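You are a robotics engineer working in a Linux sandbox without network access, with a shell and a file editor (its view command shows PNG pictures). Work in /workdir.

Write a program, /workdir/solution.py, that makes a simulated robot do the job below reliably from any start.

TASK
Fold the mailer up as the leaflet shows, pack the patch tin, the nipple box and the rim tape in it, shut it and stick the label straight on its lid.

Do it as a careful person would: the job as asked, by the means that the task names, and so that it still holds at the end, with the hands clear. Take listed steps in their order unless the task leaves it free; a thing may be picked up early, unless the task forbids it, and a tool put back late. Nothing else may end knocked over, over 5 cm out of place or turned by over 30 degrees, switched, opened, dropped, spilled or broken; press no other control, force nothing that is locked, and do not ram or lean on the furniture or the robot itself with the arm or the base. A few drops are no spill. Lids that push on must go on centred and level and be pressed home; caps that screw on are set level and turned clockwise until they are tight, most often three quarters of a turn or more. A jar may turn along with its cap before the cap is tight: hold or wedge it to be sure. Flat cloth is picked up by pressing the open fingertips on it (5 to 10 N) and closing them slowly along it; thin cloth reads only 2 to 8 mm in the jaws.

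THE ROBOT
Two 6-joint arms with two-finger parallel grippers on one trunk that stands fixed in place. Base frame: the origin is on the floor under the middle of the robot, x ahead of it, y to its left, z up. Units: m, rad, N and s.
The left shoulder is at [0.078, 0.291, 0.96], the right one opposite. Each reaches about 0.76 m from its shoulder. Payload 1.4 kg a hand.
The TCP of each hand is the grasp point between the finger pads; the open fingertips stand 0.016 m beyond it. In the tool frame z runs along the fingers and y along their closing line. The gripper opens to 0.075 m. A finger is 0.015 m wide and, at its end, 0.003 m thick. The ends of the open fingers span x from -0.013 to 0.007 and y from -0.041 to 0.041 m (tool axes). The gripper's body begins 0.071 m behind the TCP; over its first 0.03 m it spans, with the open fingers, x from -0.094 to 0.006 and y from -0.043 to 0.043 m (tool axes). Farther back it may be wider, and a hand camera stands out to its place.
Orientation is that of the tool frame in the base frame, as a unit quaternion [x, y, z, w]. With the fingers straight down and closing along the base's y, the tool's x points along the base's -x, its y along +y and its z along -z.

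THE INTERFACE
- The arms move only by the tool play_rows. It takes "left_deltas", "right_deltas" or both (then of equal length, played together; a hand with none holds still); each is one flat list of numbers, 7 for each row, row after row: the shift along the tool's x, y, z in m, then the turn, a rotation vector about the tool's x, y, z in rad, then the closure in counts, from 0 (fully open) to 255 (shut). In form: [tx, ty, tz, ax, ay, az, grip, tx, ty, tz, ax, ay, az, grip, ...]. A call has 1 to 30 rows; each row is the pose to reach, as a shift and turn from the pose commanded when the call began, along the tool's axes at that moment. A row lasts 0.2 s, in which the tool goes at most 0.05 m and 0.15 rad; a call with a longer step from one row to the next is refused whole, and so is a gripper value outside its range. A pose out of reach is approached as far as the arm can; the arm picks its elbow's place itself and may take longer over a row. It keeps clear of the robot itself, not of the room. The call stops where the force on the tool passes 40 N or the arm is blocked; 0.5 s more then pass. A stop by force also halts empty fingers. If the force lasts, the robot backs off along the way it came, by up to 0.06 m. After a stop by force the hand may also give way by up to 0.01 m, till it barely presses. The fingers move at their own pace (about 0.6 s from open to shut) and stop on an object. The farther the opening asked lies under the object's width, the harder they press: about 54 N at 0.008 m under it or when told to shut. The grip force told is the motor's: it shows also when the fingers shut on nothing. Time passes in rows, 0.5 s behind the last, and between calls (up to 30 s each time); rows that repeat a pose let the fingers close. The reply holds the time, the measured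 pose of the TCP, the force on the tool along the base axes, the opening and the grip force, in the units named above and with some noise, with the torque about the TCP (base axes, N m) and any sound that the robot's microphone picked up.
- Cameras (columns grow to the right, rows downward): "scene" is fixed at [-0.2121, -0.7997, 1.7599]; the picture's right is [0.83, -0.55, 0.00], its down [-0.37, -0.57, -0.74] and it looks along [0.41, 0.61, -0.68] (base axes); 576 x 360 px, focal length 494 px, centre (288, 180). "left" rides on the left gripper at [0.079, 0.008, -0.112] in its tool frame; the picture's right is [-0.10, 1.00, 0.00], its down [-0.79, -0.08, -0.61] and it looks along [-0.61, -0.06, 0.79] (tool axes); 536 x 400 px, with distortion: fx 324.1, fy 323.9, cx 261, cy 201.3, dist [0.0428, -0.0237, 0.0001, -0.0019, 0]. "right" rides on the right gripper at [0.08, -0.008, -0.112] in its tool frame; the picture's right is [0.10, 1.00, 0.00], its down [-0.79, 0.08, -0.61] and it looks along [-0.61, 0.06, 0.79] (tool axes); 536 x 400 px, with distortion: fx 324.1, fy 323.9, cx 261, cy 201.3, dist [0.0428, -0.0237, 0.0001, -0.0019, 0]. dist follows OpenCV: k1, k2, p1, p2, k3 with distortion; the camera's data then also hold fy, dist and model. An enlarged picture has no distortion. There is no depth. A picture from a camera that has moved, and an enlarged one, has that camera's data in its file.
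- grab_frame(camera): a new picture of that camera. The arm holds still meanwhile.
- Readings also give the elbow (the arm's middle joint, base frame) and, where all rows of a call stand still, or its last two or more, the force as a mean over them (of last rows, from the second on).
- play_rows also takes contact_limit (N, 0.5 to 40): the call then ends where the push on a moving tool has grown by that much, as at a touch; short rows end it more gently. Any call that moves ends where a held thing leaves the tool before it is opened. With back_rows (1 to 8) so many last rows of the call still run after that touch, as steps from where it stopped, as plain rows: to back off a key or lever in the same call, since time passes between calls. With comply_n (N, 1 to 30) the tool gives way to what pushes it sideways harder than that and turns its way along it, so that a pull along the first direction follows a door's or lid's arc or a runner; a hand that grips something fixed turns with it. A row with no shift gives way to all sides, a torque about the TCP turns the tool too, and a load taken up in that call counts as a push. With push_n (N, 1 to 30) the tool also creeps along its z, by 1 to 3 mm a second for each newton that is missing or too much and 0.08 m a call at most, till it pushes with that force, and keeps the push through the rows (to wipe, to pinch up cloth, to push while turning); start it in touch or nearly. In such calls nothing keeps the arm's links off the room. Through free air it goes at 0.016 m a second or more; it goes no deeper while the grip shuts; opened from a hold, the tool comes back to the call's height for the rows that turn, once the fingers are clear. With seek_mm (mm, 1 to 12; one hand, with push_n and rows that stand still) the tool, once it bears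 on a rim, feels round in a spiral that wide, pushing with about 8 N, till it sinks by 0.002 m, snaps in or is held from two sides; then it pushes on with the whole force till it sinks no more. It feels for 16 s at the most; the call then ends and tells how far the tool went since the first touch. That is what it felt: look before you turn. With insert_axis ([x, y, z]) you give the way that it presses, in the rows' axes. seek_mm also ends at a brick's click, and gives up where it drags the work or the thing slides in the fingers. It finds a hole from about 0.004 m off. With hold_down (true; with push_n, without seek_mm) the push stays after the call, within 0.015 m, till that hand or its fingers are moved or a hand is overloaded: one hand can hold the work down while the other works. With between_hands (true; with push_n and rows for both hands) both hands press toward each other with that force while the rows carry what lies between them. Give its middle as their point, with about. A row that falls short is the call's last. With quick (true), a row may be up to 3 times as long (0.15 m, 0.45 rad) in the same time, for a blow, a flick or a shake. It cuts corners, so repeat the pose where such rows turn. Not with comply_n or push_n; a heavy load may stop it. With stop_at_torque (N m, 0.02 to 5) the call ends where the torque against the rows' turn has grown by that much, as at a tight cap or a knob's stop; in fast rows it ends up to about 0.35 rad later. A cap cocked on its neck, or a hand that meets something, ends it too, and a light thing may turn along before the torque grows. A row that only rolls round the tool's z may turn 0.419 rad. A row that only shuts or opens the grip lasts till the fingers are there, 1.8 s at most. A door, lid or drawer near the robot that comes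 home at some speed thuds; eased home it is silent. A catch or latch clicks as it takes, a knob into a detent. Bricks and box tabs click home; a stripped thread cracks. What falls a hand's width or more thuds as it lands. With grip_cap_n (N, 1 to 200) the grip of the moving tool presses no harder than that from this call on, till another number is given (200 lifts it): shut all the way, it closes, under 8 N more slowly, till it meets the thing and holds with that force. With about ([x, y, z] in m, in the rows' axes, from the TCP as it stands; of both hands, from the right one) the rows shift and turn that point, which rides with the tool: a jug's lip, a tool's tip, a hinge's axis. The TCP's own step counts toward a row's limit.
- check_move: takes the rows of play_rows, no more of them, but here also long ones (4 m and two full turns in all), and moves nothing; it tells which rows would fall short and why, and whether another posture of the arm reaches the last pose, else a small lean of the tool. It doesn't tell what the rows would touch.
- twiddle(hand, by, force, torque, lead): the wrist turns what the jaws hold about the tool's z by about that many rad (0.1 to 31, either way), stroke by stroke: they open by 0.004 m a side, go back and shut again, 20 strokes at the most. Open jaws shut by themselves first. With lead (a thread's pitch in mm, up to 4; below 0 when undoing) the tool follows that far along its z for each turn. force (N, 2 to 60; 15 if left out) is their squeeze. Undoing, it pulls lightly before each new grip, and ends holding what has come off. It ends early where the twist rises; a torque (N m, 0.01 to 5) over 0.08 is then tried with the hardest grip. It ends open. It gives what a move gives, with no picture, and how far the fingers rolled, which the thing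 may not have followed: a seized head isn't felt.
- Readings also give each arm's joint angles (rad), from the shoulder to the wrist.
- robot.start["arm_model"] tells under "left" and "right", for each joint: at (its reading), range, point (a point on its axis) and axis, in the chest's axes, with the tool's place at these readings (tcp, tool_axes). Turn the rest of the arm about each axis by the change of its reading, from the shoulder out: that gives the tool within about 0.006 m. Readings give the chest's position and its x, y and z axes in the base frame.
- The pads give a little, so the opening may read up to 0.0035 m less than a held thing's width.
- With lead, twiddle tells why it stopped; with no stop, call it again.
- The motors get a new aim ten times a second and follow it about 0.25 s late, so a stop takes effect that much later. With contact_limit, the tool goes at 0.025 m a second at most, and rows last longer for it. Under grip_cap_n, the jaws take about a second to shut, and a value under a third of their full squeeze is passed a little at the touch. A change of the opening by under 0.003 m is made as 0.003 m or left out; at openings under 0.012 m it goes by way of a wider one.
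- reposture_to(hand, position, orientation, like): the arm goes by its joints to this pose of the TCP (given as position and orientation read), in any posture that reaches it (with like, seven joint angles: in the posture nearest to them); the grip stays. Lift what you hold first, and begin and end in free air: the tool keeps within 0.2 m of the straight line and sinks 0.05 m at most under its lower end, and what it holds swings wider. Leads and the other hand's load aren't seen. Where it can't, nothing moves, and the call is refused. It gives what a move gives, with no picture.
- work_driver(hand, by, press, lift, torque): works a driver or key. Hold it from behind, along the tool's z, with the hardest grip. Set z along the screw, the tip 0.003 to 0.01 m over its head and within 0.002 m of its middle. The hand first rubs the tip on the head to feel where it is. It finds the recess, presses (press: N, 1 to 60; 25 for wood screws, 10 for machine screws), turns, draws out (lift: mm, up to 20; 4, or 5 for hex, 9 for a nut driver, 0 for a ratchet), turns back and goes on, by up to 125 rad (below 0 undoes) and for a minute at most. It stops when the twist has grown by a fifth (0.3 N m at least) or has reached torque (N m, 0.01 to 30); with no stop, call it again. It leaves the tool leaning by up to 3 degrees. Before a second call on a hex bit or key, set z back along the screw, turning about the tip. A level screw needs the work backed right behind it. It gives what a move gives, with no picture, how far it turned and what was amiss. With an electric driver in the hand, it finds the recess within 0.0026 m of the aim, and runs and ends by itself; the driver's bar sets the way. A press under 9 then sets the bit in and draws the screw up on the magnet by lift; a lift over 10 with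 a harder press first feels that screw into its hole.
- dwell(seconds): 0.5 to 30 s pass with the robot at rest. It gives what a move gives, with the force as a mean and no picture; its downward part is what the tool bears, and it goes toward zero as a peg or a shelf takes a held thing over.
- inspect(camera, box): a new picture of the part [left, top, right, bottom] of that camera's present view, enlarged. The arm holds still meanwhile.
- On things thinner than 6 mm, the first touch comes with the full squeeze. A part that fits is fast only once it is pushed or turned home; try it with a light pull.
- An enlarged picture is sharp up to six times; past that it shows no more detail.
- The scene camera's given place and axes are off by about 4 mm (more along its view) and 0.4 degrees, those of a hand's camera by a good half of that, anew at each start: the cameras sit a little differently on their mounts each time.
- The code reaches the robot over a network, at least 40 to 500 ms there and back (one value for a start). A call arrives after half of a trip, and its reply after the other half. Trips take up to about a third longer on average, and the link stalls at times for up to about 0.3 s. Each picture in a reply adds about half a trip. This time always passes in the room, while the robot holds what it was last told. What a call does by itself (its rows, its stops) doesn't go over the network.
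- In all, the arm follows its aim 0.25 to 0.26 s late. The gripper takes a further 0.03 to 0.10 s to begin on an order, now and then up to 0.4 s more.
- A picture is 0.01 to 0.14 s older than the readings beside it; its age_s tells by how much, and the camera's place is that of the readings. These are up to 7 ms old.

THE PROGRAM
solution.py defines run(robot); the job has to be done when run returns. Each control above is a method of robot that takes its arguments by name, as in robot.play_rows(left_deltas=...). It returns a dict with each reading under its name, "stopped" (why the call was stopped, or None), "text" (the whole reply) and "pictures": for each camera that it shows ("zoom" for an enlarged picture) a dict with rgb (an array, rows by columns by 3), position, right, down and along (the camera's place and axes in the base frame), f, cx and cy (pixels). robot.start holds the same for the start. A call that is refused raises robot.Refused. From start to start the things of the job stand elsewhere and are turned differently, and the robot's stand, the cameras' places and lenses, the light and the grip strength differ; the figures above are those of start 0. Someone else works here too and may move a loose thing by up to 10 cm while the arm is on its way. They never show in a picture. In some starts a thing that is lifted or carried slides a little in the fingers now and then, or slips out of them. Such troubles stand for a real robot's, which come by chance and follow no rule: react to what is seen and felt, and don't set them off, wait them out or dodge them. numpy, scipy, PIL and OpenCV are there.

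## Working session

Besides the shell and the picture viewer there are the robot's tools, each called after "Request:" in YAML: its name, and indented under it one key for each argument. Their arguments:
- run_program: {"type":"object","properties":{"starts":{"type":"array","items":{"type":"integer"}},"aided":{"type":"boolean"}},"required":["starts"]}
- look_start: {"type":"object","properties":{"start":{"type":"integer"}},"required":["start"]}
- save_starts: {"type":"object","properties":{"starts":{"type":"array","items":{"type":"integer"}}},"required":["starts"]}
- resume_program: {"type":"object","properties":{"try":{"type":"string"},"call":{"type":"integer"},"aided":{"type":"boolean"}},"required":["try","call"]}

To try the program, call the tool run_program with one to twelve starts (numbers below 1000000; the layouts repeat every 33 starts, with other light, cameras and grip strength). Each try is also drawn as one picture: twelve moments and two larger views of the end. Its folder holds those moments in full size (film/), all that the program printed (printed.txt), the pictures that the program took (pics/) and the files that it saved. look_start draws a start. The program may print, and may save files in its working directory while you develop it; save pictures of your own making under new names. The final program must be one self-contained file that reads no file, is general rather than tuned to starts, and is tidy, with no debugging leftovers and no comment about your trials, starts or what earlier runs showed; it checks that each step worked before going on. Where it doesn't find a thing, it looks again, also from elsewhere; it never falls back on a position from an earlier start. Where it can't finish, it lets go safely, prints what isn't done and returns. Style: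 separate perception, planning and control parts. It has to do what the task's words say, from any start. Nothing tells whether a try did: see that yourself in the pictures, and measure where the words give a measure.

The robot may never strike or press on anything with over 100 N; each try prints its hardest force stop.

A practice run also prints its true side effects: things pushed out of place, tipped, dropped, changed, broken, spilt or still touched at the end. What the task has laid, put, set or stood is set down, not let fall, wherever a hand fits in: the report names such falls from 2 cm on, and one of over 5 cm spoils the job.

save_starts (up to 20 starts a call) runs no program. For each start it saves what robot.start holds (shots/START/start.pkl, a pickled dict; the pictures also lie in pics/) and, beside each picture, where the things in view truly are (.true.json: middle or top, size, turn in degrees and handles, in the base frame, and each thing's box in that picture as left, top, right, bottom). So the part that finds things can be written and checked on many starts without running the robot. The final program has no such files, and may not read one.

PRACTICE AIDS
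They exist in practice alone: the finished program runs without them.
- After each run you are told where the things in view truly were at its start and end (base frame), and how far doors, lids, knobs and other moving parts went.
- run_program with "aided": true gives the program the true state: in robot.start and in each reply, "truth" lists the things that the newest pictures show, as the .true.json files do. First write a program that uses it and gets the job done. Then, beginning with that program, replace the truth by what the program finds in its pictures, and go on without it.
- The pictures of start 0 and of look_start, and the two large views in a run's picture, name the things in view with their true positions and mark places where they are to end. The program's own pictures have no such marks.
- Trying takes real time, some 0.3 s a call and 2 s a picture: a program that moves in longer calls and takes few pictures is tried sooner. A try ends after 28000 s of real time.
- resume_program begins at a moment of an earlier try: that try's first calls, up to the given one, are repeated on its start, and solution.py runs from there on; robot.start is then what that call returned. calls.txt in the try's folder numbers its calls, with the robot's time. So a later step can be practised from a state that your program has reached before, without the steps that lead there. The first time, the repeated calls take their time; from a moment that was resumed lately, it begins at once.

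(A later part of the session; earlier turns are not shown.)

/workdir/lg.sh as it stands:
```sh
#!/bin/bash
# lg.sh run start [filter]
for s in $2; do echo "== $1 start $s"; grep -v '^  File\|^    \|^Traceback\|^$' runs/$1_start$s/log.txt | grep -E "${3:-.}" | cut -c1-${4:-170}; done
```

```bash
cd /workdir && for s in 4 6 10 15 29; do ./lg.sh 072 $s '.' 185 | grep -v '^scout\|^misfit\|^driver' | sed 's/; the commanded pose is now.*//; s/(the readings are from after.*//' | awk -v s=$s '{print}' > /tmp/l$s.txt; done; cat /tmp/l4.txt; cat /tmp/l6.txt
```

```text
== 072 start 4
[57] t=115 s1: at 346.1,94.4,-32.2  0.93 
== raise_front
pinch right front [-0.026, -0.873, -1] room 11  
  [68] wait: true front=56 at 333.9,95.7,-31.9 
[75] t=147 s3: at 346.2,94.2,-32.2 front=27 0.90 
sweep left front [0.034, -22, -16, -130, 0.0, 14, 0.0] room 17 | right base [0.029, 0.12, 160, 27, -0.917] room 17 
  [81] TEXT left hand out of reach, approached as far as the arm can: row 8 (row 8: the arm would meet the robot's body; short by 0.007 m and 0.0 rad)
TROUBLE out of reach
[88] t=172 s4: at 346.2,94.4,-32.2 front=27 0.90 
sweep left front [0.034, -22, -16, -130, 0.0, 14, 0.0] room 17 | right base [0.029, 0.12, 160, 27, -0.917] room 17 
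  [94] TEXT left hand out of reach, approached as far as the arm can: row 8 (row 8: the arm would meet the robot's body; short by 0.004 m and 0.0 rad)
TROUBLE out of reach
[101] t=196 s5: at 346.2,94.4,-32.2 front=27 0.90 
sweep left front [0.034, -22, -16, -130, 0.0, 14, 0.0] room 17 | right base [0.029, 0.12, 160, 27, -0.917] room 17 
  [107] TEXT left hand out of reach, approached as far as the arm can: row 8 (row 8: the arm would meet the robot's body; short by 0.01 m and 0.0 rad)
TROUBLE out of reach
[114] t=221 s6: at 346.3,94.4,-32.2 front=27 0.91 
sweep left front [0.028, -17, -19, 20, 0.0, 6, 0.0] room 20 | right base [-0.025, 0.12, 150, 8, -0.52] room 17 
  [120] TEXT left hand out of reach, approached as far as the arm can: row 23 (row 23: the arm would meet the robot's body; short by 0.005 m and 0.0 rad)
TROUBLE out of reach
[128] t=253 s7: at 346.3,94.4,-32.2 front=27 0.91 
recent call last):
<run_path>.Trouble: the front wall does not stay up (out of reach)
== 072 start 6
[57] t=104 s1: at 433.5,-3.0,33.5  0.91 
== raise_front
pinch left front [0.061, 4, 0.352] room 16  
  [67] wait: true front=55 at 436.1,-1.6,33.0 
[74] t=134 s3: at 434.1,-2.7,33.5 front=25 0.89 
sweep right front [-0.043, 25, -35, -59, 0.0, -0.298, 0.0] room 18 | left base [0.039, 0.117, 101, -21, -0.028] room 17 
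  [81] stopped: stopped in row 5 (right hand): the force on the tool passed its limit at 40 N 
TROUBLE stopped in row 5 (right hand): the force on the tool passed its limit at 40 N 
[89] t=160 s4: at 434.4,-3.0,33.5 front=25 iR=-3 0.88 
sweep right front [-0.043, 25, -35, -59, 0.0, -0.298, 0.0] room 19 | left base [0.039, 0.117, 101, -21, -0.028] room 17 
  [97] stopped: stopped in row 6 (right hand): the force on the tool passed its limit at 40 N 
TROUBLE stopped in row 6 (right hand): the force on the tool passed its limit at 40 N 
[105] t=187 s5: at 434.4,-3.0,33.5 front=25 iR=-4 0.87 
sweep right front [-0.043, 25, -35, -59, 0.0, -0.298, 0.0] room 18 | left base [0.039, 0.117, 101, -21, -0.028] room 17 
  [116] wait: true front=44 at 512.2,57.7,41.5 
[130] t=229 s7: at 508.1,56.9,42.0 front=36 iR=-5 0.81 
sweep right front [0.046, -25, -35, -180, 0.0, 0.109, 0.0] room 22 | left base [-0.051, 0.1, 77, -8, -0.788] room 21 
  [141] wait: true front=138 feR=-5 feL=-5 at 521.9,66.2,42.2 
[150] t=268 s9: at 517.7,64.3,42.9 front=80 tR=4 iR=-5 0.79 
== raise_back
lead left front [0.745, 12, 0.01] room 42  at 330.0,10.0,0.0 
[173] t=305 s10: at 390.0,34.4,3.5 front=63 tR=5 iR=-6 0.89 
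lead left front [0.745, 12, 0.01] room 42  at 330.0,30.0,4.0 
[192] t=339 s11: at 334.8,37.5,4.5 front=80 tR=5 iR=-5 0.88 
pinch right beR [0.001, 20, 1] room 16  
  [204] wait: true front=81 beR=45 at 337.3,39.9,4.0 
[211] t=370 s13: at 335.6,36.3,4.8 front=79 beR=22 tR=6 iR=-4 0.88 
lead right beR [0.332, -13, 0.863] room 8  
  [222] wait: true front=80 back=76 beR=52 at 344.3,50.1,1.6 
[230] t=399 s15: at 339.8,48.2,3.3 front=78 back=37 beR=28 tR=3 iR=-5 tL=3 0.83 
lead left front [0.245, 22, 0.026] room 22  at 315.0,10.0,-4.0 
[254] t=466 s16: at 326.5,30.8,-10.6 front=94 feR=-3 beR=26 oR=4 tR=6 feL=22 beL=-8 wL=-7 oL=5 tL=6 0.53 WRONG feL=-1 tR=0 front=76 tL=-0
TROUBLE there is no place on the table where the hands reach the work
[259] t=503 s17: at 325.9,33.0,-10.6 front=98 feR=-4 beR=25 oR=6 tR=6 feL=23 tL=10 iL=4 0.49 WRONG feL=-1 tL=-0 front=76
TROUBLE there is no place on the table where the hands reach the work
[262] t=503 s18: at 325.9,33.3,-10.6 front=98 feR=-4 beR=25 oR=7 tR=5 iR=-3 feL=24 tL=12 iL=6 0.50 WRONG feL=-1 iL=-0 tL=-0 oR=1 front=76
TROUBLE there is no place on the table where the hands reach the work
[265] t=503 s19: at 325.7,33.2,-10.6 front=98 feR=-4 beR=25 oR=8 tR=5 iR=-4 feL=25 tL=12 iL=6 0.48 WRONG feL=-1 iL=-0 tL=-0 oR=1 front=76
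TROUBLE there is no place on the table where the hands reach the work
[268] t=503 s20: at 325.8,33.3,-10.7 front=98 feR=-4 beR=25 oR=8 tR=4 iR=-4 feL=25 tL=12 iL=7 0.49 WRONG feL=-1 iL=-0 tL=-0 oR=1 front=76
obot)
<run_path>.Trouble: the back wall does not stay up (there is no place on the table where the hands reach the work)
```

```bash
cd /workdir && cat p/c_model.py | sed -n 1,130p; cat dev.py
```

```text
# ---------------------------------------------------------------- model of the mailer
# Its frame: x to its right, y to its back, z up, from the middle of the base panel.
# A panel's frame: x from its crease outward, y out of its inner face, z along the crease.

CARD = 3 * MM
SIDES = (1, -1)


class Panel:
    def __init__(self, parent, crease, outward, outline):
        self.parent = parent
        out = vec(*outward, 0)
        self.flat = pose(vec(*crease, 0) * MM, np.stack([out, EZ, np.cross(out, EZ)], 1))
        shape = apply(inv(self.flat), vec(*np.array(outline).T, 0) * MM)[:, [0, 2]]
        self.shape = shape if cv2.contourArea(shape.astype(np.float32) * 1000, True) > 0 else shape[::-1]
        self.length, self.low, self.high = shape[:, 0].max(), shape[:, 1].min(), shape[:, 1].max()
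        face = grid(np.arange(shape[:, 0].min() + 0.008, self.length, 0.012), np.arange(self.low + 0.008, self.high, 0.012)).T
        self.points = self.lift(np.vstack([rim_points(self.shape, 0.008)[0], face[inside(self.shape, face)]]))

    @staticmethod
    def lift(points, height=0.0):
        return vec(points[..., 0], height, points[..., 1])


def cut_blank():
    """The die line in mm. Panels at the sides are named with their side: 1 right, -1 left."""
    def whole(half):
        return half + [(-x, y) for x, y in half[::-1] if x]

    panels = {
        "base": Panel(None, (0, 0), (1, 0), whole([(88.2, -56.5), (88.2, 56.5)])),
        "front": Panel("base", (0, -56.5), (0, -1),
                       whole([(84.8, -56.5), (84.8, -129.2), (11, -129.2), (9.3, -123.4), (5.3, -119.5), (0, -118.2)])),
        "back": Panel("base", (0, 56.5), (0, 1), whole([(84.8, 56.5), (84.8, 129.2)])),
        "lid": Panel("back", (0, 129.2), (0, 1), whole([(76.6, 129.2), (76.6, 237.5)])),
        "flap": Panel("lid", (0, 237.5), (0, 1),
                      whole([(71.9, 237.5), (71.9, 283), (70.5, 291), (65.4, 299), (58, 303.8), (50, 305.3)]))}
    ear = [(84.8, 60), (132, 60), (136, 64), (136, 111), (111, 125.2), (84.8, 127)]
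    wing = [(76.6, 131.8), (87, 133.3), (94.2, 135.8), (107.5, 143), (117.5, 151.6), (129.2, 164.2), (139.5, 178.3),
            (139.5, 209.5), (76.6, 231.5)]
    strips = {"outer": [(88.2, 56.4), (93, 57.7), (161.3, 57.7)], "top": [(161.3, 53.5), (168, 53.3)],
              "inner": [(168, 53.3), (237, 50.5), (237, 41), (239.5, 38.5), (239.5, 21), (237, 18.5)]}
    for side in SIDES:
        for wall, end in (("front", -1), ("back", 1)):
            panels[wall + " ear", side] = Panel(wall, (84.8 * side, 88 * end), (side, 0), np.array(ear) * [side, end])
        panels["wing", side] = Panel("lid", (76.6 * side, 194), (side, 0), np.array(wing) * [side, 1])
        parent = "base"
        for name, half in strips.items():
            outline = np.array(half + [(x, -y) for x, y in half[::-1]]) * [side, 1]
            panels[name, side] = Panel(parent, (half[0][0] * side, 0), (side, 0), outline)
            parent = name, side
    return panels


PANELS = cut_blank()
CREASES = list(PANELS)[1:]
SLOT = np.array([(78.6, 18.5), (78.6, 41), (83.4, 41), (83.4, 18.5)]) * MM
LINKS = {name: inv(PANELS[PANELS[name].parent].flat) @ PANELS[name].flat for name in CREASES}


class Mailer:
    """The mailer's pose and fold angles."""

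    def __init__(self, T, angles=None):
        self.T = T
        self.angles = angles or dict.fromkeys(CREASES, 0.0)

    def __getitem__(self, name):
        return self.angles[name]

    def bent(self, changes, T=None):
        return Mailer(self.T if T is None else T, {**self.angles, **changes})

    def frames(self):
        frames = {"base": self.T @ PANELS["base"].flat}
        for name in CREASES:
            frames[name] = frames[PANELS[name].parent] @ LINKS[name] @ turn(EZ, self.angles[name])
        return frames

    def frame(self, name):
        if name == "base":
            return self.T @ PANELS["base"].flat
        return self.crease(name) @ turn(EZ, self.angles[name])

    def crease(self, name):
        """The panel's frame as if it were not folded."""
        return self.frame(PANELS[name].parent) @ LINKS[name]

    def points(self):
        return self.parted([])[1]

    def parted(self, names):
        """Points on these panels, and points on all others."""
        points = {name: apply(frame, PANELS[name].points) for name, frame in self.frames().items()}
        return [np.vstack([np.zeros((0, 3))] + [P for name, P in points.items() if (name in names) == which]) for which in (True, False)]

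    def raised(self):
        """The corners of each panel but the base."""
        return [apply(frame, Panel.lift(PANELS[name].shape)) for name, frame in self.frames().items() if name != "base"]


def finished(side):
    """The angles of a side whose tabs are in their slots."""
    return {("front ear", side): 90, ("back ear", side): 90, ("outer", side): 90, ("top", side): 80, ("inner", side): 100}


SHUT = {"lid": 90, "flap": 90, ("wing", 1): 90, ("wing", -1): 90}
SQUARE = np.array([(1, 1), (-1, 1), (-1, -1), (1, -1)]) / 2
PACKING_ROOM = np.array([(72, 58), (-72, 58), (-72, -49), (72, -49)]) * MM


def sprung(angle):
    """The angle to which a crease springs back from its deepest fold."""
    return max(0.0, 0.65 * angle - 9)


def kind(name):
    return name if isinstance(name, str) else name[0]


# ---------------------------------------------------------------- model of the spares

class Spare:
    """A thing to pack. Its frame T stands under its middle, with x along its length.
    Its slot is a place in the mailer, where the jaws hold it along the mailer's x, turned by `spin` from its own x."""

    def __init__(self, name, size, slot, spin, nudge=0):
        self.name, self.size, self.slot, self.spin, self.nudge = name, np.array(size) * MM, shift(*np.array(slot) * MM, CARD / 2), spin, nudge * MM
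        self.round = size[0] == size[1]

import pickle, time
np.set_printoptions(precision=1, suppress=True, linewidth=200)
exec(open('/workdir/truth.py').read())
class Spy:
    def __init__(self, robot):
        self._r = robot; self.start = robot.start; self.Refused = robot.Refused; self.n = 0; self.truth = {}; self.last = []; self.t = 0
        self._note(robot.start)
    def _note(self, r):
        if r.get("pictures") and r.get("truth") is not None:
            self.last = r["truth"]
            for t in self.last: self.truth[t["name"]] = t
        self.t = r.get("time", self.t)
    def __getattr__(self, name):
        def call(**kw):
            r = getattr(self._r, name)(**kw); self.n += 1; self._note(r)
            if r.get("stopped") and name != "check_move": print(f"  [{self.n}] stopped:", r["stopped"])
            if name in ("play_rows", "reposture_to", "dwell"):
                for l in r["text"].split("\n"):
                    if not l.startswith(("left_", "right_", "time:", "chest ", "left joints allow", "right joints allow", "stopped", "stops so far")): print(f"  [{self.n}] TEXT", l[:300])
            return r
        return call
def freeze(o, seen=None):
    seen = {} if seen is None else seen
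    if id(o) in seen: return ("@", id(o))
    if isinstance(o, Spy) or type(o).__name__ == "Dummy": return ("robot",)
    if type(o).__name__ in globals() and hasattr(o, "__dict__") and not isinstance(o, type):
        seen[id(o)] = o
        return ("obj", id(o), type(o).__name__, freeze(o.__dict__, seen))
    if isinstance(o, dict): return ("dict", [(freeze(k, seen), freeze(v, seen)) for k, v in o.items()])
    if isinstance(o, (list, tuple)): return (type(o).__name__, [freeze(v, seen) for v in o])
    return ("val", o)
def thaw(f, robot, seen=None):
    seen = {} if seen is None else seen
    k = f[0]
    if k == "@": return seen[f[1]]
    if k == "robot": return robot
    if k == "val": return f[1]
    if k == "obj":
        cls = globals()["Job" if f[2] in ("Bench",) and "Job" in globals() else f[2]]
        o = seen[f[1]] = cls.__new__(cls); o.__dict__.update(thaw(f[3], robot, seen)); return o
    if k == "dict": return {thaw(a, robot, seen): thaw(b, robot, seen) for a, b in f[1]}
    return (list if k == "list" else tuple)(thaw(v, robot, seen) for v in f[1])
def save(b, name, quiet=False):
    wide = b.eyes.wide; b.eyes.wide = View.__new__(View); b.eyes.wide.__dict__.update({k: v for k, v in wide.__dict__.items() if k in ("T", "f", "centre", "dist", "size")})
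    pickle.dump((b.rig.robot.n, freeze(b)), open(name + ".pkl", "wb")); b.eyes.wide = wide
    if not quiet: print("SAVED", name, "after call", b.rig.robot.n, "t=%.0f" % b.rig.robot.t)
def restore(robot, path):
    n, f = pickle.load(open(path if path[0] == "/" else "/workdir/runs/" + path, "rb")); robot.n = n
    return thaw(f, robot)
NSHOT = [0]
def shot(b, label, at=None, w=0.2, arm=None):
    """Picture for me; returns the true mailer."""
    NSHOT[0] += 1
    at = place(b.mailer.T, np.array([0, 0, 0.04]) if at is None else np.array(at) * MM)
    v = b.eyes.hand(arm) if arm else b.eyes.scene(at[None], w * 0.62)
    cv2.imwrite(f"s{NSHOT[0]:02d}_{label}.png", v.rgb[:, :, ::-1])
    t = true_mailer(b.rig.robot.last, b.mailer)
    listed = {crease_of(x["name"]) for x in b.rig.robot.last if "now" in x}
    print(f"  [{b.rig.robot.n}] {label}: true", " ".join(f"{tag(c)}={t[c]:.0f}" for c in CREASES if c in listed and abs(t[c]) > 2), show(t, 999))
    return t
def state(b, arm, label="", point=TIP):
    Mi = inv(b.mailer.T); tip = lambda T: place(Mi @ T, point) * 1e3
    print(f"  [{b.rig.robot.n}] {label} {arm.side[0]} tip", tip(arm.at), "aim-at", tip(arm.aim) - tip(arm.at), "F", Mi[:3, :3] @ arm.force, "w %.1f sq %.0f" % (arm.width * 1e3, arm.squeeze))
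def pack_view(v):
    d = dict(v.__dict__); d.pop("tan"); d.pop("warmth"); d["rgb"] = cv2.imencode(".png", v.rgb)[1]; d["hidden"] = cv2.imencode(".png", v.hidden)[1]; return d
def unpack_view(d):
    v = View.__new__(View); v.__dict__.update(d); v.rgb = cv2.imdecode(d["rgb"], 1); v.hidden = cv2.imdecode(d["hidden"], 0)
    red, _, blue = cv2.split(cv2.GaussianBlur(v.rgb.astype(np.float32), (0, 0), 0.7)); v.tan, v.warmth = red - blue, (red - blue) / (red + 10); return v
MISFIT = [0]; AID = False; VERBOSE = False; SHOTS = True
def keepview(v, label):
    NSHOT[0] += 1; cv2.imwrite(f"s{NSHOT[0]:02d}_{label}.png", v.rgb[:, :, ::-1]); pickle.dump(pack_view(v), open(f"s{NSHOT[0]:02d}_{label}.view", "wb"))
def lshot(b, label, P, arm=None, w=0.09):
    NSHOT[0] += 1
    v = b.eyes.hand(arm) if arm else b.eyes.scene(P[None], w)
    cv2.imwrite(f"s{NSHOT[0]:02d}_{label}.png", v.rgb[:, :, ::-1])
    t = [t for t in b.rig.robot.last if t["name"] == "label"]
    if t and not arm:
        t = t[0]; Mi = inv(b.mailer.T)
        print("  ", label, "true label", place(Mi, t["centre"]) * 1e3, "yaw %.1f" % wrap(t["yaw"] - heading(b.mailer.T)), t["tilt"], t["foot_top_z"])
def _wrap(cls, name, after=None, before=None):
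    f = getattr(cls, name)
    def g(self, *a, **k):
        if before: before(self, *a, **k)
        r = f(self, *a, **k)
        if after: after(self, r, *a, **k)
        return r
    setattr(cls, name, g)
LAST = {}
def _tracked(b, r): LAST["track"], LAST["guess"] = r, b.mailer
def _before_look(b, *w): b.rig.robot.truth = {}
def _looked(b, r, *worked):
    spy, guess, track = b.rig.robot, LAST["guess"], LAST["track"]; NSHOT[0] += 1
    cv2.imwrite(f"s{NSHOT[0]:02d}_look.png", track.views[0].rgb[:, :, ::-1])
    true = {crease_of(x["name"]): x["now"] for x in spy.truth.values() if "now" in x and x["name"].startswith("mailer")}
    pickle.dump(([pack_view(v) for v in track.views], guess.__dict__, b.mailer.__dict__, true, worked), open(f"s{NSHOT[0]:02d}_look.look", "wb"))
    wrong = {c: v for c, v in true.items() if abs(v - b.mailer[c]) > 6 and c not in b.firm}
    print(f"[{spy.n}] t={spy.t:.0f} s{NSHOT[0]}:", show(b.mailer.bent(dict.fromkeys(b.firm, 0)), 3), "%.2f" % track.share(PANELS), "WRONG " + " ".join(f"{tag(c)}={v:.0f}" for c, v in wrong.items()) if wrong else "")
    if AID: b.mailer = b.mailer.bent({c: v for c, v in true.items() if c not in b.firm})
    if SHOTS: save(b, "s%02d" % NSHOT[0], True)
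def _waited(rig, r, seconds):
    b = LAST.get("job")
    if b and seconds >= 2 and SHOTS: shot(b, "wait")
_wrap(Bench, "track", _tracked); _wrap(Bench, "look", _looked, _before_look); _wrap(Rig, "wait", _waited)
for _n in ("shove", "pinch", "sweep", "lead", "roll", "crimp", "tuck", "transfer", "peel", "tap"):
    _wrap(Hands, _n, None, lambda b, s, *a, _n=_n, **k: tell(_n, s))
def begin(robot):
    b = LAST["job"] = Job(Spy(robot)); b.survey(); print("misfit %.2f" % MISFIT[0]); b.scout()
    pickle.dump(([pack_view(v) for v in b.scouted], b.space.things), open("scout.views", "wb")); b.scouted = None
    return b
def auto(robot, path):
    b = LAST["job"] = restore(Spy(robot), path + ".pkl"); b.planner = Planner(b.space, b.rig.arms); NSHOT[0] = 0
    return b
def layout(n):
    import json
    out = {}
    for c in ("scene", "left", "right"):
        d = json.load(open(f"/workdir/shots/{n % 33}/pics/000_{c}.true.json"))
        for t in (d if isinstance(d, list) else d["things"]): out[t["name"]] = t
    return list(out.values())
def keep(b, name):
    b.eyes.scene(b.mailer.points()); save(b, name)
def desc(s): return '%s %s %s room %.0f' % (s.arm.side, tag(s.panel), [round(v, 3) if abs(v) < 1 else round(v) for v in s.x.tolist()], s.room * 1e3)
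def tell(what, s): print(what, desc(s), "| " + desc(s.hold) if s.hold else "", show(s.shapes[-1], 999) if gap(s.shapes[0].T, s.shapes[-1].T)[0] > 0.005 else "")
import builtins, traceback
def print(*a, **k):
    with open("log.txt", "a") as f: builtins.print(*a, **k, file=f)
def guarded(f):
    def run(robot):
        t0 = time.time()
        try: f(robot)
        except Exception as e: print(traceback.format_exc()[-900:]); builtins.print("FAILED", repr(e))
        builtins.print("real %.0f s, cpu %.0f s" % (time.time() - t0, time.process_time()))
    return run

def items(b):
    for n in ("rim tape", "nipple box", "patch tin"):
        t = b.rig.robot.truth.get(n)
        if t: print("   ", n, place(inv(b.mailer.T), t["centre"]) * 1e3, "yaw %.0f" % wrap(t["yaw"] - heading(b.mailer.T), 180), "tilt", t["tilt"])
def steps(b, first=None):
    names = ["raise_front", "raise_back", "turn_ears_in", "roll_sides", "pack", "crease_lid", "shut", "stick_label"]
    for name in names[names.index(first or names[0]):]:
        print("==", name); getattr(b, name)(); builtins.print(name, end=" ")
    b.rest_both(); print("== DONE"); builtins.print("DONE")
BOX = {"front": 89, "back": 90, **{(k, s): v for s in SIDES for k, v in (("front ear", 90), ("back ear", 90), ("outer", 90), ("top", 80), ("inner", 100))}}
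```

```bash
cd /workdir && cat /tmp/l10.txt | cut -c1-160 | grep -v 'wait: true'; cat /tmp/l15.txt | cut -c1-160| grep -v 'wait: true'; cat /tmp/l29.txt | cut -c1-160| grep -v 'wait: true'
```

```text
== 072 start 10
[57] t=124 s1: at 310.5,40.5,-9.2  0.91 
== raise_front
shove left base [0.001, 0.001, 62, 0.044, -0.508] room 41  at 380.0,20.0,0.0 
[69] t=151 s2: at 361.8,25.2,-3.6  0.93 
pinch right front [-0.062, -4, -0.867] room 16  
[88] t=188 s4: at 362.3,25.2,-3.6 front=20 0.88 
sweep left front [0.03, -9, -0.373, -177, 0.0, -6, 0.0] room 16 | right base [0.05, 0.12, 100, 2, -0.873] room 16 
[107] t=235 s6: at 362.6,26.0,-3.8 front=85 0.82 
== raise_back
pinch left beL [-0.012, -10, -0.174] room 16  
[125] t=273 s8: at 362.8,25.4,-4.0 front=83 beL=21 0.85 
lead left beL [0.636, 8, -0.926] room 14  
[142] t=309 s10: at 364.7,15.4,0.9 front=83 back=32 flap=-6 feR=-4 beL=26 0.80 
lead left beL [0.685, 26, -0.932] room 7  
[159] t=344 s12: at 371.3,3.7,5.6 front=84 back=44 lid=3 beL=27 0.84 
lead left beL [0.778, 47, 0.321] room 10  
[179] t=393 s14: at 371.6,3.6,5.6 front=84 back=83 beR=-8 0.84 
== turn_ears_in
sweep left beL [0.0, -38, -27, -73, 0.404, -4, 35] room 7 | right base [0.19, -0.02, 27, 13, 0.21] room 17 
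[198] t=435 s16: at 371.6,2.5,5.5 front=84 back=76 beR=-9 beL=83 0.84 
sweep right beR [0.0, 42, -24, -106, -12, 3, -66] room 9 | left base [-0.18, -0.012, 32, -1, 0.089] room 18 
[218] t=480 s18: at 371.1,2.8,5.4 front=84 back=82 lid=-3 beR=86 beL=84 0.83 
sweep left feL [0.0, -26, 20, -7, -11, -24, -19] room 9 | right base [0.08, -0.01, 0.0, 20, 0.516] room 15 
[237] t=526 s20: at 371.7,2.5,5.5 front=83 back=82 beR=86 feL=84 beL=84 0.80 
sweep right feR [0.0, 34, -16, -145, 2, 18, -35] room 10 | left base [-0.173, -0.018, 149, -14, -0.974] room 20 
[256] t=568 s22: at 371.2,2.6,5.5 front=82 back=81 feR=86 beR=86 iR=-3 feL=85 beL=84 0.75 
== roll_sides
roll right iR [0.025, 21, 0.194] room 13 | left beL [0.787, 32, -0.435] room 9 at 371.2,2.6,5.5 
  [277] stopped: stopped in row 2 (right hand): the force on the tool passed its limit at 49 N 
TROUBLE stopped in row 2 (right hand): the force on the tool passed its limit at 49 N 
[291] t=634 s23: at 387.7,60.5,1.2 front=79 back=81 feR=86 beR=85 oR=28 tR=32 iR=31 feL=86 beL=85 0.68 WRONG iR=1 tR=60
roll right iR [0.024, 10, 0.741] room 15 | left front [0.06, 27, 0.992] room 6 
  [315] stopped: stopped in row 1 (right hand): the force on the tool passed its limit at 40 N 
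TROUBLE stopped in row 1 (right hand): the force on the tool passed its limit at 40 N 
[330] t=698 s24: at 421.1,85.3,10.1 front=80 back=80 feR=88 beR=82 oR=30 tR=34 iR=31 feL=86 beL=84 0.70 WRONG iR=1 tR=60 feR=81
roll right iR [0.027, 20, 0.185] room 14 | left beL [0.761, 38, -0.679] room 14 
  [356] stopped: stopped in row 2 (right hand): the force on the tool passed its limit at 46 N 
TROUBLE stopped in row 2 (right hand): the force on the tool passed its limit at 46 N 
  [358] stopped: stopped in row 10 (right hand): the held thing left the tool
[366] t=764 s25: at 446.9,92.6,17.2 front=81 back=82 feR=85 beR=79 oR=49 tR=49 iR=45 feL=88 beL=84 0.68 WRONG feL=81 iR=52
roll right iR [0.023, 12, 0.611] room 14 | left front [0.033, 45, 0.162] room 15 
  [386] stopped: stopped in row 2 (right hand): the force on the tool passed its limit at 45 N 
TROUBLE stopped in row 2 (right hand): the force on the tool passed its limit at 45 N 
  [389] stopped: stopped in row 4 (right hand): the force on the tool passed its limit at 46 N 
[396] t=816 s26: at 445.9,92.2,16.7 front=85 back=83 feR=84 beR=82 oR=47 tR=43 iR=39 feL=87 beL=83 0.64 WRONG iR=7 tR=74 feL=81
, name); getattr(b, name)(); builtins.print(name, end=" ")
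<run_path>.Trouble: a side wall does not click home (stopped in row 2 (right hand): the force on the tool passed its limit at 45 N 
== 072 start 15
[57] t=109 s1: at 410.0,-50.3,-25.2  0.94 
== raise_front
pinch right front [-0.061, -9, -0.251] room 16  
[75] t=142 s3: at 410.4,-50.5,-25.1  0.94 
pinch right front [-0.06, -9, -0.683] room 16  
[92] t=173 s5: at 410.2,-50.5,-25.1  0.94 
pinch right front [-0.057, -9, -0.151] room 16  
[109] t=204 s7: at 410.3,-50.6,-25.2 front=26 iL=-4 0.91 
sweep left front [0.036, -25, -35, -149, 0.0, -0.146, 0.0] room 25 | right base [-0.037, 0.105, 130, 5, -0.729] room 24 
[128] t=246 s9: at 410.9,-50.8,-25.3 front=86 feR=-9 feL=-8 0.87 
== raise_back
lead left front [0.245, 22, 0.026] room 22  at 330.0,10.0,0.0 
[143] t=274 s10: at 331.7,8.8,-0.2 front=84 feR=-6 feL=-7 0.93 
pinch left beL [-0.012, -10, -0.936] room 12  
[160] t=305 s12: at 332.3,11.4,-0.3 front=84 feR=-5 feL=-7 0.92 
pinch right beR [0.009, 14, 0.086] room 16  
[179] t=340 s14: at 332.3,10.6,-0.1 front=84 feR=-5 beR=20 feL=-7 0.92 
lead right beR [0.354, -15, 0.116] room 8  
[196] t=372 s16: at 336.6,22.8,-4.3 front=85 back=36 flap=-4 feR=-7 beR=25 feL=-7 0.87 
lead right beR [0.366, -26, 0.234] room 6  
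[214] t=402 s18: at 332.4,22.1,-6.5 front=85 back=43 feR=-7 beR=29 feL=-7 iL=-3 0.81 
lead right beR [0.389, -48, -0.906] room 6  
[232] t=444 s20: at 329.4,21.9,-5.4 front=82 back=81 feR=-9 iR=-4 feL=-6 tL=5 0.78 
== turn_ears_in
sweep left beL [0.0, -41, 13, -78, 11, -45, 43] room 7 | right base [0.048, -0.03, 0.0, 11, 0.114] room 7 
  [237] TEXT right hand out of reach, approached as far as the arm can: row 5 (row 5: the arm would meet the robot's body; short by 0.004 m and 0.0 rad)
TROUBLE out of reach
[242] t=463 s21: at 328.7,21.6,-5.3 front=82 back=81 feR=-9 iR=-4 feL=-6 tL=5 0.78 
sweep left beL [0.0, -41, 13, -78, 11, -45, 43] room 7 | right base [0.14, -0.006, 94, 20, -0.996] room 15 
[261] t=507 s23: at 329.1,21.2,-5.5 front=83 back=75 flap=-3 feR=-8 feL=-6 beL=85 tL=5 0.76 
sweep right beR [0.0, 43, -33, -104, -12, 9, -58] room 12 | left base [-0.087, 0.017, 0.0, 41, 0.317] room 12 
[280] t=545 s25: at 330.6,20.7,-5.5 front=83 back=72 feR=-9 beR=84 feL=-6 beL=85 tL=4 0.80 
sweep left feL [0.0, -13, -22, 6, -19, 19, -48] room 6 | right base [0.072, -0.021, 180, -11, -0.988] room 16 
[299] t=586 s27: at 330.2,20.5,-5.4 front=82 back=71 feR=-8 beR=83 feL=85 beL=84 0.81 
sweep right feR [0.0, 20, 25, -168, 16, -27, 14] room 9 | left base [-0.137, -0.003, 94, 7, 0.722] room 17 
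[319] t=631 s29: at 330.3,20.5,-5.3 front=81 back=71 feR=82 beR=84 feL=85 beL=84 0.76 
== roll_sides
lead left front [0.745, 12, 0.01] room 41  at 380.0,0.0,0.0 
[335] t=660 s30: at 378.4,-0.1,0.0 front=88 back=71 feR=83 beR=83 feL=85 beL=84 0.74 
roll right iR [0.019, 23, 0.607] room 10 | left beL [0.772, 39, -0.897] room 14 at 378.4,-0.1,0.0 
  [358] before: true front=86 feR=102 beR=103 tR=155 iR=13 feL=80 beL=86 at 377.8,11.2,1.6 
  [366] home: true front=88 feR=91 beR=91 tR=103 iR=71 feL=80 beL=86 at 373.8,7.4,-0.1 
[378] t=728 s33: at 376.4,2.0,-1.9 front=88 back=82 feR=85 beR=81 oR=3 tR=64 iR=60 feL=86 beL=86 0.67 WRONG iR=41
roll right iR [0.02, 22, 0.291] room 10 | left beL [0.777, 33, -1] room 12 
  [406] before: true front=83 feR=93 beR=101 tR=128 iR=53 feL=80 beL=85 at 376.1,5.1,-0.7 
  [414] home: true front=82 feR=88 beR=98 tR=120 iR=61 feL=80 beL=86 at 378.5,8.1,-0.3 
[426] t=804 s36: at 379.3,3.8,-0.8 front=79 back=86 feR=82 beR=92 tR=88 iR=89 feL=85 beL=86 0.62 WRONG tR=120 iR=60
TROUBLE there is no place on the table where the hands reach the work
[429] t=804 s37: at 379.7,3.9,-0.7 front=79 back=86 feR=84 beR=92 tR=87 iR=89 feL=85 beL=86 0.63 WRONG tR=120 iR=60
TROUBLE there is no place on the table where the hands reach the work
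[433] t=867 s38: at 379.1,4.2,-1.0 front=79 back=86 feR=83 beR=92 tR=88 iR=89 feL=86 beL=85 0.61 WRONG tR=120 beR=98 iR=60
)
<run_path>.Trouble: a side wall does not click home (there is no place on the table where the hands reach the work)
== 072 start 29
[57] t=129 s1: at 436.5,56.4,39.3  0.89 
== raise_front
pinch left front [0.061, 3, 0.515] room 16  
[75] t=166 s3: at 436.0,56.2,39.4 front=26 0.88 
sweep right front [-0.043, 25, -35, -59, 0.0, -0.298, 0.0] room 20 | left base [0.043, 0.12, 50, -17, 0.769] room 16 
[94] t=215 s5: at 436.3,56.7,39.3 front=86 feL=-3 0.86 
== raise_back
lead left front [0.745, 12, 0.01] room 42  at 330.0,50.0,0.0 
[111] t=248 s6: at 333.4,51.4,0.6 front=84 feL=-3 0.88 
pinch left beL [-0.012, -6, -0.107] room 16  
[129] t=285 s8: at 333.2,52.5,0.5 front=83 feL=-3 beL=21 0.86 
lead left beL [0.675, 16, -1] room 9  
[146] t=321 s10: at 334.4,41.1,3.5 front=82 back=37 beL=27 0.80 
lead left front [0.745, 12, 0.01] room 42  at 330.0,70.0,-4.0 
[160] t=362 s11: at 331.6,68.3,-3.9 front=84 back=36 feL=-4 beL=27 0.83 
lead left beL [0.616, 47, 0.231] room 6  
[180] t=411 s13: at 331.5,69.5,-4.9 front=83 back=83 0.84 
== turn_ears_in
sweep left beL [0.0, -43, 3, -70, 15, -27, 58] room 12 | right base [0.186, -0.017, 33, 12, 0.171] room 16 
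[199] t=453 s15: at 331.5,68.9,-4.9 front=83 back=80 beR=-4 beL=87 0.79 
sweep right beR [0.0, 40, -8, -123, 8, -16, -5] room 7 | left base [-0.164, 0.004, 91, -0.166, 0.25] room 20 
[218] t=500 s17: at 331.5,68.9,-5.0 front=84 back=74 lid=-4 beR=82 beL=85 0.79 
sweep left feL [0.0, -35, -4, -17, -0.828, 3, -17] room 11 | right base [0.08, 0.014, 1, 26, 1] room 16 
[237] t=542 s19: at 331.2,68.8,-5.0 front=81 back=74 lid=-3 beR=83 feL=86 beL=86 0.75 
sweep right feR [0.0, 45, 17, -9, -29, -13, -0.288] room 7 | left base [-0.158, 0.005, 66, 2, 0.382] room 17 
  [243] TEXT right hand out of reach, approached as far as the arm can: row 13 (row 13: the arm would meet the robot's body; short by 0.008 m and 0.0 rad)
TROUBLE out of reach
[250] t=572 s20: at 331.1,68.6,-5.0 front=82 back=74 beR=83 feL=86 beL=85 0.74 
sweep right feR [0.0, 32, 18, -161, 3, -20, 19] room 8 | left base [-0.114, -0.001, 97, -2, 0.821] room 17 
[269] t=620 s22: at 331.0,68.4,-5.0 front=83 back=74 lid=-3 feR=87 beR=82 feL=86 beL=85 0.77 
== roll_sides
lead left front [0.682, 17, 0.15] room 43  at 380.0,20.0,-4.0 
[285] t=656 s23: at 381.3,24.8,-3.4 front=86 back=72 lid=-4 feR=87 beR=82 feL=86 beL=85 0.78 
roll right iR [0.03, 16, 0.807] room 9 | left beL [0.792, 33, -0.842] room 12 at 381.3,24.8,-3.4 
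  [310] before: true front=85 feR=102 beR=103 tR=157 iR=11 feL=81 beL=88 at 372.1,41.0,-2.9 
  [318] home: true front=85 feR=92 beR=93 tR=108 iR=66 feL=81 beL=88 at 368.0,35.5,-4.8 
[330] t=737 s26: at 377.8,28.3,-6.0 front=85 back=85 lid=-3 feR=87 beR=81 oR=6 tR=64 iR=63 feL=86 beL=87 iL=-3 0.70 WRONG iR=39
roll right iR [0.027, 11, 0.394] room 12 | left front [0.045, 45, 0.048] room 7 
  [353] before: true front=90 back=81 feR=101 beR=94 tR=131 iR=50 feL=81 beL=82 at 371.0,36.3,-4.8 
  [361] home: true front=89 back=76 feR=92 beR=79 tR=104 iR=78 feL=81 beL=82 at 369.7,32.9,-5.8 
[373] t=816 s29: at 377.1,26.9,-6.5 front=90 back=77 lid=-4 feR=95 beR=86 tR=89 iR=88 feL=85 beL=86 tL=4 iL=-5 0.70 
TROUBLE there is no place on the table where the hands reach the work
[376] t=816 s30: at 377.2,26.8,-6.5 front=90 back=77 lid=-4 feR=95 beR=87 tR=89 iR=88 feL=86 beL=86 tL=5 iL=-6 0.69 
TROUBLE there is no place on the table where the hands reach the work
[379] t=816 s31: at 377.3,26.8,-6.5 front=90 back=77 lid=-4 feR=96 beR=87 tR=89 iR=87 feL=86 beL=86 tL=6 iL=-6 0.70 WRONG iL=0
)
<run_path>.Trouble: a side wall does not click home (there is no place on the table where the hands reach the work)
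```

```bash
cd /workdir && cat p/b_arm.py p/d_space.py
```

```text
# ---------------------------------------------------------------- model of the arms

JOINTS = [0, 1, 3, 4, 5, 6]
OPEN = 75 * MM
TIP = np.array([1, 0, 16]) * MM

# An arm's errors: joint zeros, camera mount (shift, turn), foot shift, foot tilt.
ERROR_MEAN = np.array([0, -6, 5, 7, 0, 0, 0.3, 0, 3.4, 2, 1, 0, 4, 0, -1.5, 0, -17]) / 1000
ERROR_MIRRORED = np.array([-2, 0, 0, 0, 2, 5, 0, 0, 0, 0, 0, 0, 0, 0.7, 0, 10, 0]) / 1000
ERROR_SPREAD = np.array([15, 12, 10, 35, 40, 40, 2.2, 2.2, 2.7, 4, 4, 4, 4, 3, 3, 5, 5]) / 1000
FLEX = np.array([1.0, 0.2, 13.5, 15, -10]) / 1000
MASSES = np.array([1.2, 0.9, 0.4, 0.4, 0.8])
BONE_RADII = np.array([40, 40, 44, 38, 36, 32]) * MM
STIFFNESS = np.array([250, 220, 95, 18, 13, 10])


class Linkage:
    """Closed-form kinematics. Angles: swing, lift, elbow, wrist pitch, wrist side, roll."""

    def __init__(self, model, chest):
        points = apply(chest, np.array(model["point"])[JOINTS])
        ways = unit(np.array(model["axis"])[JOINTS] @ chest[:3, :3].T)
        u, _, vt = np.linalg.svd(np.array(model["tool_axes"]).T)
        tool = chest @ pose(model["tcp"], u @ vt)
        along = np.linalg.lstsq(np.stack([ways[4], -ways[5]], 1), points[5] - points[4], rcond=None)[0][0]
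        wrist = points[4] + along * ways[4]
        self.wrist = place(inv(tool), wrist)
        self.foot = points[0]
        self.shoulder = np.array([norm((points[1] - points[0])[:2]), points[1][2]])
        self.links = norm(np.array([points[2] - points[1], points[3] - points[2], wrist - points[3]]))
        mirror = np.sign(ways[0][2])
        signs = np.array([mirror, 1, 1, 1, mirror, mirror])
        zeros = np.array([0, 0, 0.24, -0.24, np.pi / 2, 0])
        self.limits = np.sort((np.array(model["range"])[JOINTS] - zeros[:, None]) * signs[:, None], 1)

    @staticmethod
    def plane(swing):
        ahead = vec(np.cos(swing), np.sin(swing), 0)
        return ahead, np.cross(EZ, ahead), lambda a: np.sin(a)[..., None] * ahead + np.cos(a)[..., None] * EZ

    def forward(self, q):
        """The tool's pose; the places of shoulder, elbow, knuckle and wrist; the axes of the last five joints."""
        ahead, left, along = self.plane(q[..., 0])
        pitches = np.cumsum(q[..., 1:4], -1)
        joints = [self.foot * [1, 1, 0] + self.shoulder[0] * ahead + self.shoulder[1] * EZ]
        for i in range(3):
            joints.append(joints[-1] + self.links[i] * along(pitches[..., i]))
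        across = along(pitches[..., 2] + np.pi / 2)
        z = np.cos(q[..., 4:5]) * along(pitches[..., 2]) - np.sin(q[..., 4:5]) * left
        R = axes(z, np.cos(q[..., 5:]) * across + np.sin(q[..., 5:]) * np.cross(z, across))
        return pose(joints[3] - R @ self.wrist, R), np.stack(joints, -2), np.stack([left, left, left, across, z], -2)

    def bones(self, q):
        """Both ends of upper arm, elbow, forearm, knuckle, wrist motor and hand motor; BONE_RADII tells how thick they are."""
        T, joints, ways = self.forward(q)
        shoulder, elbow, knuckle, wrist = np.moveaxis(joints, -2, 0)
        line = unit(knuckle - elbow)
        corner = elbow + 0.014 * line + 0.058 * np.cross(line, ways[..., 0, :])
        return (np.stack([shoulder, elbow, corner, knuckle, wrist, wrist], -2),
                np.stack([elbow, corner, knuckle, wrist, wrist - 0.07 * ways[..., 3, :], wrist + 0.05 * T[..., :3, 2]], -2))

    def inverse(self, T):
        """Angles for the poses; one that is too far gets an elbow angle below zero."""
        x, z, wrist = T[..., :3, 0], T[..., :3, 2], place(T, self.wrist)
        swing = np.arctan2(wrist[..., 1] - self.foot[1], wrist[..., 0] - self.foot[0])
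        ahead, left, along = self.plane(swing)
        pitch = np.arctan2(dot(z, ahead), z[..., 2]) % (2 * np.pi)
        span = wrist - self.links[2] * along(pitch) - self.foot * [1, 1, 0] - self.shoulder[0] * ahead - self.shoulder[1] * EZ
        upper, lower = self.links[:2]
        cosine = (dot(span, span) - upper ** 2 - lower ** 2) / (2 * upper * lower)
        elbow = np.arccos(np.clip(cosine, -1, 1))
        lift = (np.arctan2(dot(span, ahead), span[..., 2]) + 1) % (2 * np.pi) - 1
        lift = lift - np.arctan2(lower * np.sin(elbow), upper + lower * np.cos(elbow))
        across = along(pitch + np.pi / 2)
        return vec(swing, lift, elbow - np.maximum(cosine - 1, 0), pitch - lift - elbow,
                   -np.arcsin(np.clip(dot(z, left), -1, 1)), np.arctan2(dot(np.cross(across, x), z), dot(across, x)))

    def room(self, q):
        """How far (rad) the postures stay from the limits and from a stretched elbow or a wrist turned square."""
        room = np.minimum(q - self.limits[:, 0], self.limits[:, 1] - q)
        room[..., 2] = np.minimum(room[..., 2], (q[..., 2] - 0.25) / 2)
        room[..., 4] -= 0.15
        return room.min(-1)


class Arm:
    """One arm: what it was told, what it reads, and where its hand truly is."""

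    def __init__(self, side, start):
        self.side = side
        self.sign = 1 if side == "left" else -1
        self.linkage = Linkage(start["arm_model"][side], pose(start["chest position"], np.array(start["chest axes"]).T))
        self.errors = self.usual_errors()
        self.mount = None
        self.read(start)
        self.aim_q = self.q
        self.opening = OPEN
        self.trail = []
        self.load = None

    def usual_errors(self):
        return ERROR_MEAN + self.sign * ERROR_MIRRORED

    def read(self, reply):
        R = Rotation.from_quat(reply[self.side + "_orientation"]).as_matrix()
        self.q = self.linkage.inverse(pose(reply[self.side + "_position"], R))
        self.force = np.array(reply[self.side + "_wrist_force"])
        self.width = reply[self.side + "_grip_width"]
        self.squeeze = reply[self.side + "_grasp_force"]

    def bend(self, q, errors):
        """What the links' angles have beyond the motors' readings."""
        T, joints, ways = self.linkage.forward(q)
        hand = place(T, self.linkage.wrist + [0.02, 0, 0.05])[..., None, :]
        centres = np.concatenate([(joints[..., :2, :] + joints[..., 1:3, :]) / 2, joints[..., 2:, :], hand], -2)
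        moments = np.cumsum((centres * MASSES[:, None])[..., ::-1, :], -2)[..., ::-1, :]
        levers = moments - np.cumsum(MASSES[::-1])[::-1, None] * joints[..., [0, 1, 2, 3, 3], :]
        sag = FLEX * -9.81 * np.cross(ways, levers)[..., 2]
        return errors[:6] + np.concatenate([0 * sag[..., :1], sag], -1)

    def footing(self, errors):
        R, foot = rot([errors[15], errors[16], 0]), self.linkage.foot
        return pose(foot - R @ foot + errors[12:15], R)

    def true(self, q, errors=None):
        errors = self.errors if errors is None else errors
        return self.footing(errors) @ self.linkage.forward(q + self.bend(q, errors))[0]

    def camera(self, q, errors=None):
        errors = self.errors if errors is None else errors
        return self.true(q, errors) @ self.mount @ twist(errors[6:12])

    def solve(self, T):
        """Motor angles that put the hand truly at the poses."""
        links = self.linkage.inverse(inv(self.footing(self.errors)) @ T)
        return links - self.bend(links, self.errors)

    def pushing(self, T, force, point=TIP):
        """The aims that make a point of the hand push with this force while it is held up at the poses."""
        q = self.solve(T)
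        near = place(self.linkage.forward(q[..., None, :] + 1e-6 * np.eye(7, 6))[0], np.asarray(point)[..., None, :])
        return self.true(q + dot(near[..., :6, :] - near[..., 6:, :], np.asarray(force)[..., None, :]) / 1e-6 / STIFFNESS)

    @property
    def at(self):
        return self.true(self.q)

    @property
    def aim(self):
        return self.true(self.aim_q)


# ---------------------------------------------------------------- model of the free space

TABLE = 0.73
SHELF = np.array([0.145, 0.42, 0.85])


def stand_distance(P):
    """Clearance of points from the shelf that carries the arms, and from the mast on it."""
    beyond = vec(P[..., 0], np.abs(P[..., 1]), P[..., 2]) - SHELF
    return np.minimum(norm(beyond.clip(0)) + beyond.max(-1).clip(None, 0) - 0.019, norm(P[..., :2]) - 0.035)


def finger_distance(P, opening):
    """Rough signed distance of points in the tool frame from the fingers."""
    x, y, up = P[..., 0], np.abs(P[..., 1]) - opening / 2, 0.016 - P[..., 2]
    slant = np.minimum((-x - 0.0045 - up) * 0.71, (-x + 0.06 - 2.2 * up) * 0.41)
    outer = y - 0.003 - np.maximum(0.17 * up, 0.33 * up - 0.0045)
    return np.maximum.reduce([-up, up - 0.08, x - 0.0065, -x - 0.094, slant, 0.04 * up - y, outer])


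def body_distance(P, opening):
    """Rough signed distance of points in the tool frame from the gripper's body, its motor and the camera."""
    x, y, z = P[..., 0], np.abs(P[..., 1]), P[..., 2]
    plate = np.maximum.reduce([np.abs(x + 0.044) - 0.05, y - np.maximum(0.043, opening / 2 + 0.024), np.abs(z + 0.075) - 0.013])
    motor = np.maximum(np.hypot(x + 0.044, y) - 0.03, np.abs(z + 0.14) - 0.055)
    camera = np.maximum.reduce([np.abs(x - 0.042) - 0.057, y - 0.02, np.abs(z + 0.12) - 0.016])
    return np.minimum.reduce([plate, motor, camera])


def line_distance(P, a, b):
    """The least distance of the points from each line between a and b."""
    way = b - a
    length = dot(way, way)[..., None]
    ahead = way @ P.T - dot(way, a)[..., None]
    along = np.clip(ahead / length, 0, 1)
    squares = dot(P, P) - 2 * a @ P.T + dot(a, a)[..., None] + along * (along * length - 2 * ahead)
    return np.sqrt(squares.min(-1, initial=1.0).clip(0))


def hand_parts(opening):
    """Points on the hand's convex parts, in the tool frame: lower and upper fingers, plate, motor, camera."""
    half = opening / 2 / MM
    wide = max(43, half + 24)
    levels = [grid(xs, np.add(ys, half), [z]).T for xs, ys, z in (((-4.5, 6.5), (0, 3), 16), ((-29, 6.5), (1, 8), -12),
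                                                                 ((-56, -25, 6.5), (2, 17), -40), ((-93, -44, 6.5), (3, 22), -54))]
    fingers = [np.vstack(part) * [1, side, 1] for part in (levels[:3], levels[2:]) for side in SIDES]
    plate = grid((-94, -60, -27, 6.5), (-wide, -wide / 2, 0, wide / 2, wide), (-62, -88)).T
    angle, z = grid(np.arange(0, 360, 45), (-110, -135, -160, -190))
    camera = grid((-15, 25, 65, 99), (-20, 20), (-104, -136)).T
    return [part * MM for part in (*fingers, plate, vec(-44 + 30 * cosd(angle), 30 * sind(angle), z), camera)]


def arm_parts(arm, q, opening):
    """Points on the convex parts of a hand and its arm."""
    ball, T = unit(np.vstack([np.eye(3), -np.eye(3), grid(SIDES, SIDES, SIDES).T])), arm.true(q)
    parts = [apply(T, part) for part in hand_parts(opening)]
    for a, b, radius in zip(*arm.linkage.bones(q), BONE_RADII):
        spine = np.linspace(a, b, 2 + int(norm(b - a) / 0.035))
        parts += [np.vstack([c + radius * ball, d + radius * ball]) for c, d in zip(spine, spine[1:])]
    return parts


def arm_points(arm, q, opening):
    return np.unique(np.vstack(arm_parts(arm, q, opening)), axis=0)


class Space:
    """Tells how much clearance postures have from the table, the robot and the things that stand about."""

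    def __init__(self, table):
        self.table, self.front = table, 0.0
        self.things = {}

    def fixed(self, without=()):
        return np.vstack([np.zeros((0, 3))] + [points for name, points in self.things.items() if name not in without])

    def own_margin(self, arm, q, T, opening):
        """Clearance from the joints' limits, the table (but for the fingertips), the robot's stand and the upper arm."""
        local = np.vstack(hand_parts(opening))
        hand = apply(T, local)
        starts, ends = arm.linkage.bones(q)
        joints, shoulder, upper = ends[..., 2:, :], starts[..., :1, :], ends[..., :1, :] - starts[..., :1, :]
        along = (dot(hand - shoulder, upper) / dot(upper, upper)).clip(-0.2, 1)
        low = hand[..., 2] - self.table + np.interp(local[:, 2], [-0.04, -0.012, 0.016], [0, 0.01, 1])
        hand_room = np.minimum.reduce([low, stand_distance(hand), norm(hand - shoulder - along[..., None] * upper) - 0.056])
        joint_room = np.minimum(joints[..., 2] - self.table, stand_distance(joints)) - BONE_RADII[2:]
        return np.minimum.reduce([arm.linkage.room(q) * 0.12, hand_room.min(-1), joint_room.min(-1)])

    @staticmethod
    def hand_margin(T, opening, points, fingers=True):
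        """Clearance of the hand from the points."""
        if not len(points):
            return np.full(T.shape[:-2], 1.0)
        local = apply(inv(T).astype(np.float32), points.astype(np.float32))
        distance = body_distance(local, opening)
        return (np.minimum(distance, finger_distance(local, opening)) if fingers else distance).min(-1)

    def arm_margin(self, arm, q, T, opening, points, fingers=True):
        """Clearance of the hand and the arm from the points."""
        bones = line_distance(points, *arm.linkage.bones(q)) - BONE_RADII
        return np.minimum(self.hand_margin(T, opening, points, fingers), bones.min(-1))

    def margin(self, arm, T, opening, points, touched=None, other=None, q=None, spare=0.0):
        """The least of all clearances for each pose. The fingers may meet the points in `touched`;
        `other` are points on the other arm. The robot's own limits count as so much roomier as `spare` says."""
        shape = T.shape[:-2]
        T = T.reshape(-1, 4, 4)
        q = arm.solve(T) if q is None else q.reshape(-1, 6)
        result = self.own_margin(arm, q, T, opening) + spare
        for group, fingers, kept in ((other, True, 0.018 - spare), (points, True, 0.0), (touched, False, 0.0)):
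            alive = np.flatnonzero(result > -0.004)
            for i in (np.array_split(alive, len(alive) // 200 + 1) if group is not None and len(alive) else ()):
                result[i] = np.minimum(result[i], self.arm_margin(arm, q[i], T[i], opening, group, fingers) - kept)
        return result.reshape(shape)

    def route(self, arm, goal, opening, points, other):
        """Legs from the arm's aim to the goal posture: out of the narrows, through free air, and into the narrows."""
        def margin(q):
            T = arm.true(q)
            load = apply(T, TIP[None] if arm.load is None else arm.load)
            room = np.minimum(self.margin(arm, T, opening, points, other=other, q=q, spare=0.012), load[..., 2].min(-1) - self.table)
            return room if arm.load is None else np.minimum(room, np.minimum(tree.query(load)[0], stand_distance(load)).min(-1))

        def stand_off(q):
            if margin(q) > 0.028:
                return q
            ways = unit(grid(*[(-1, -0.4, 0, 0.4, 1)] * 2, (0, 0.4, 1)).T)
            tracks = arm.solve(pose(ways[:, None] * np.linspace(0.01, 0.07, 7)[:, None]) @ arm.true(q))
            room = margin(tracks).clip(None, 0.028)
            best = np.argmax(room.sum(1) + 3 * room.min(1) + 2 * room[:, -1])
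            return tracks[best, room[best].argmax()]

        def clear(wanted, *stations):
            return margin(np.vstack([np.linspace(a, b, 2 + int(np.abs(b - a).max() / 0.05)) for a, b in zip(stations, stations[1:])])).min() > wanted

        tree = cKDTree(np.vstack([points, other]))
        start, end, random = stand_off(arm.aim_q), stand_off(goal), np.random.default_rng(0)
        for wanted in np.minimum((0.022, 0.012), margin(np.array([start, end])).min() - 0.003):
            if clear(wanted, start, end):
                return [start], [end], [goal]
            for count, shares in ((150, (0.5,)), (400, (0.1, 0.9))):
                scale = np.linspace(0.25, 1.5, count)[:, None, None]
                stray = scale * (random.normal(size=(count, len(shares), 6)) * [0.06, 0.06, 0.04, 0.25, 0.25, 0.25] + [0, 0, 0.08, 0, 0, 0])
                middle = arm.true(start + np.array(shares)[:, None] * (end - start))
                q = arm.solve(pose(middle[..., :3, 3] + stray[..., :3], rot(stray[..., 3:]) @ middle[..., :3, :3]))
                for stations in q[margin(q).min(1) > wanted][:40]:
                    if clear(wanted, start, *stations, end):
                        return [start], [*stations, end], [goal]
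        raise Trouble(f"the {arm.side} hand finds no free way to {np.round(arm.true(goal)[:3, 3], 3)}")
```

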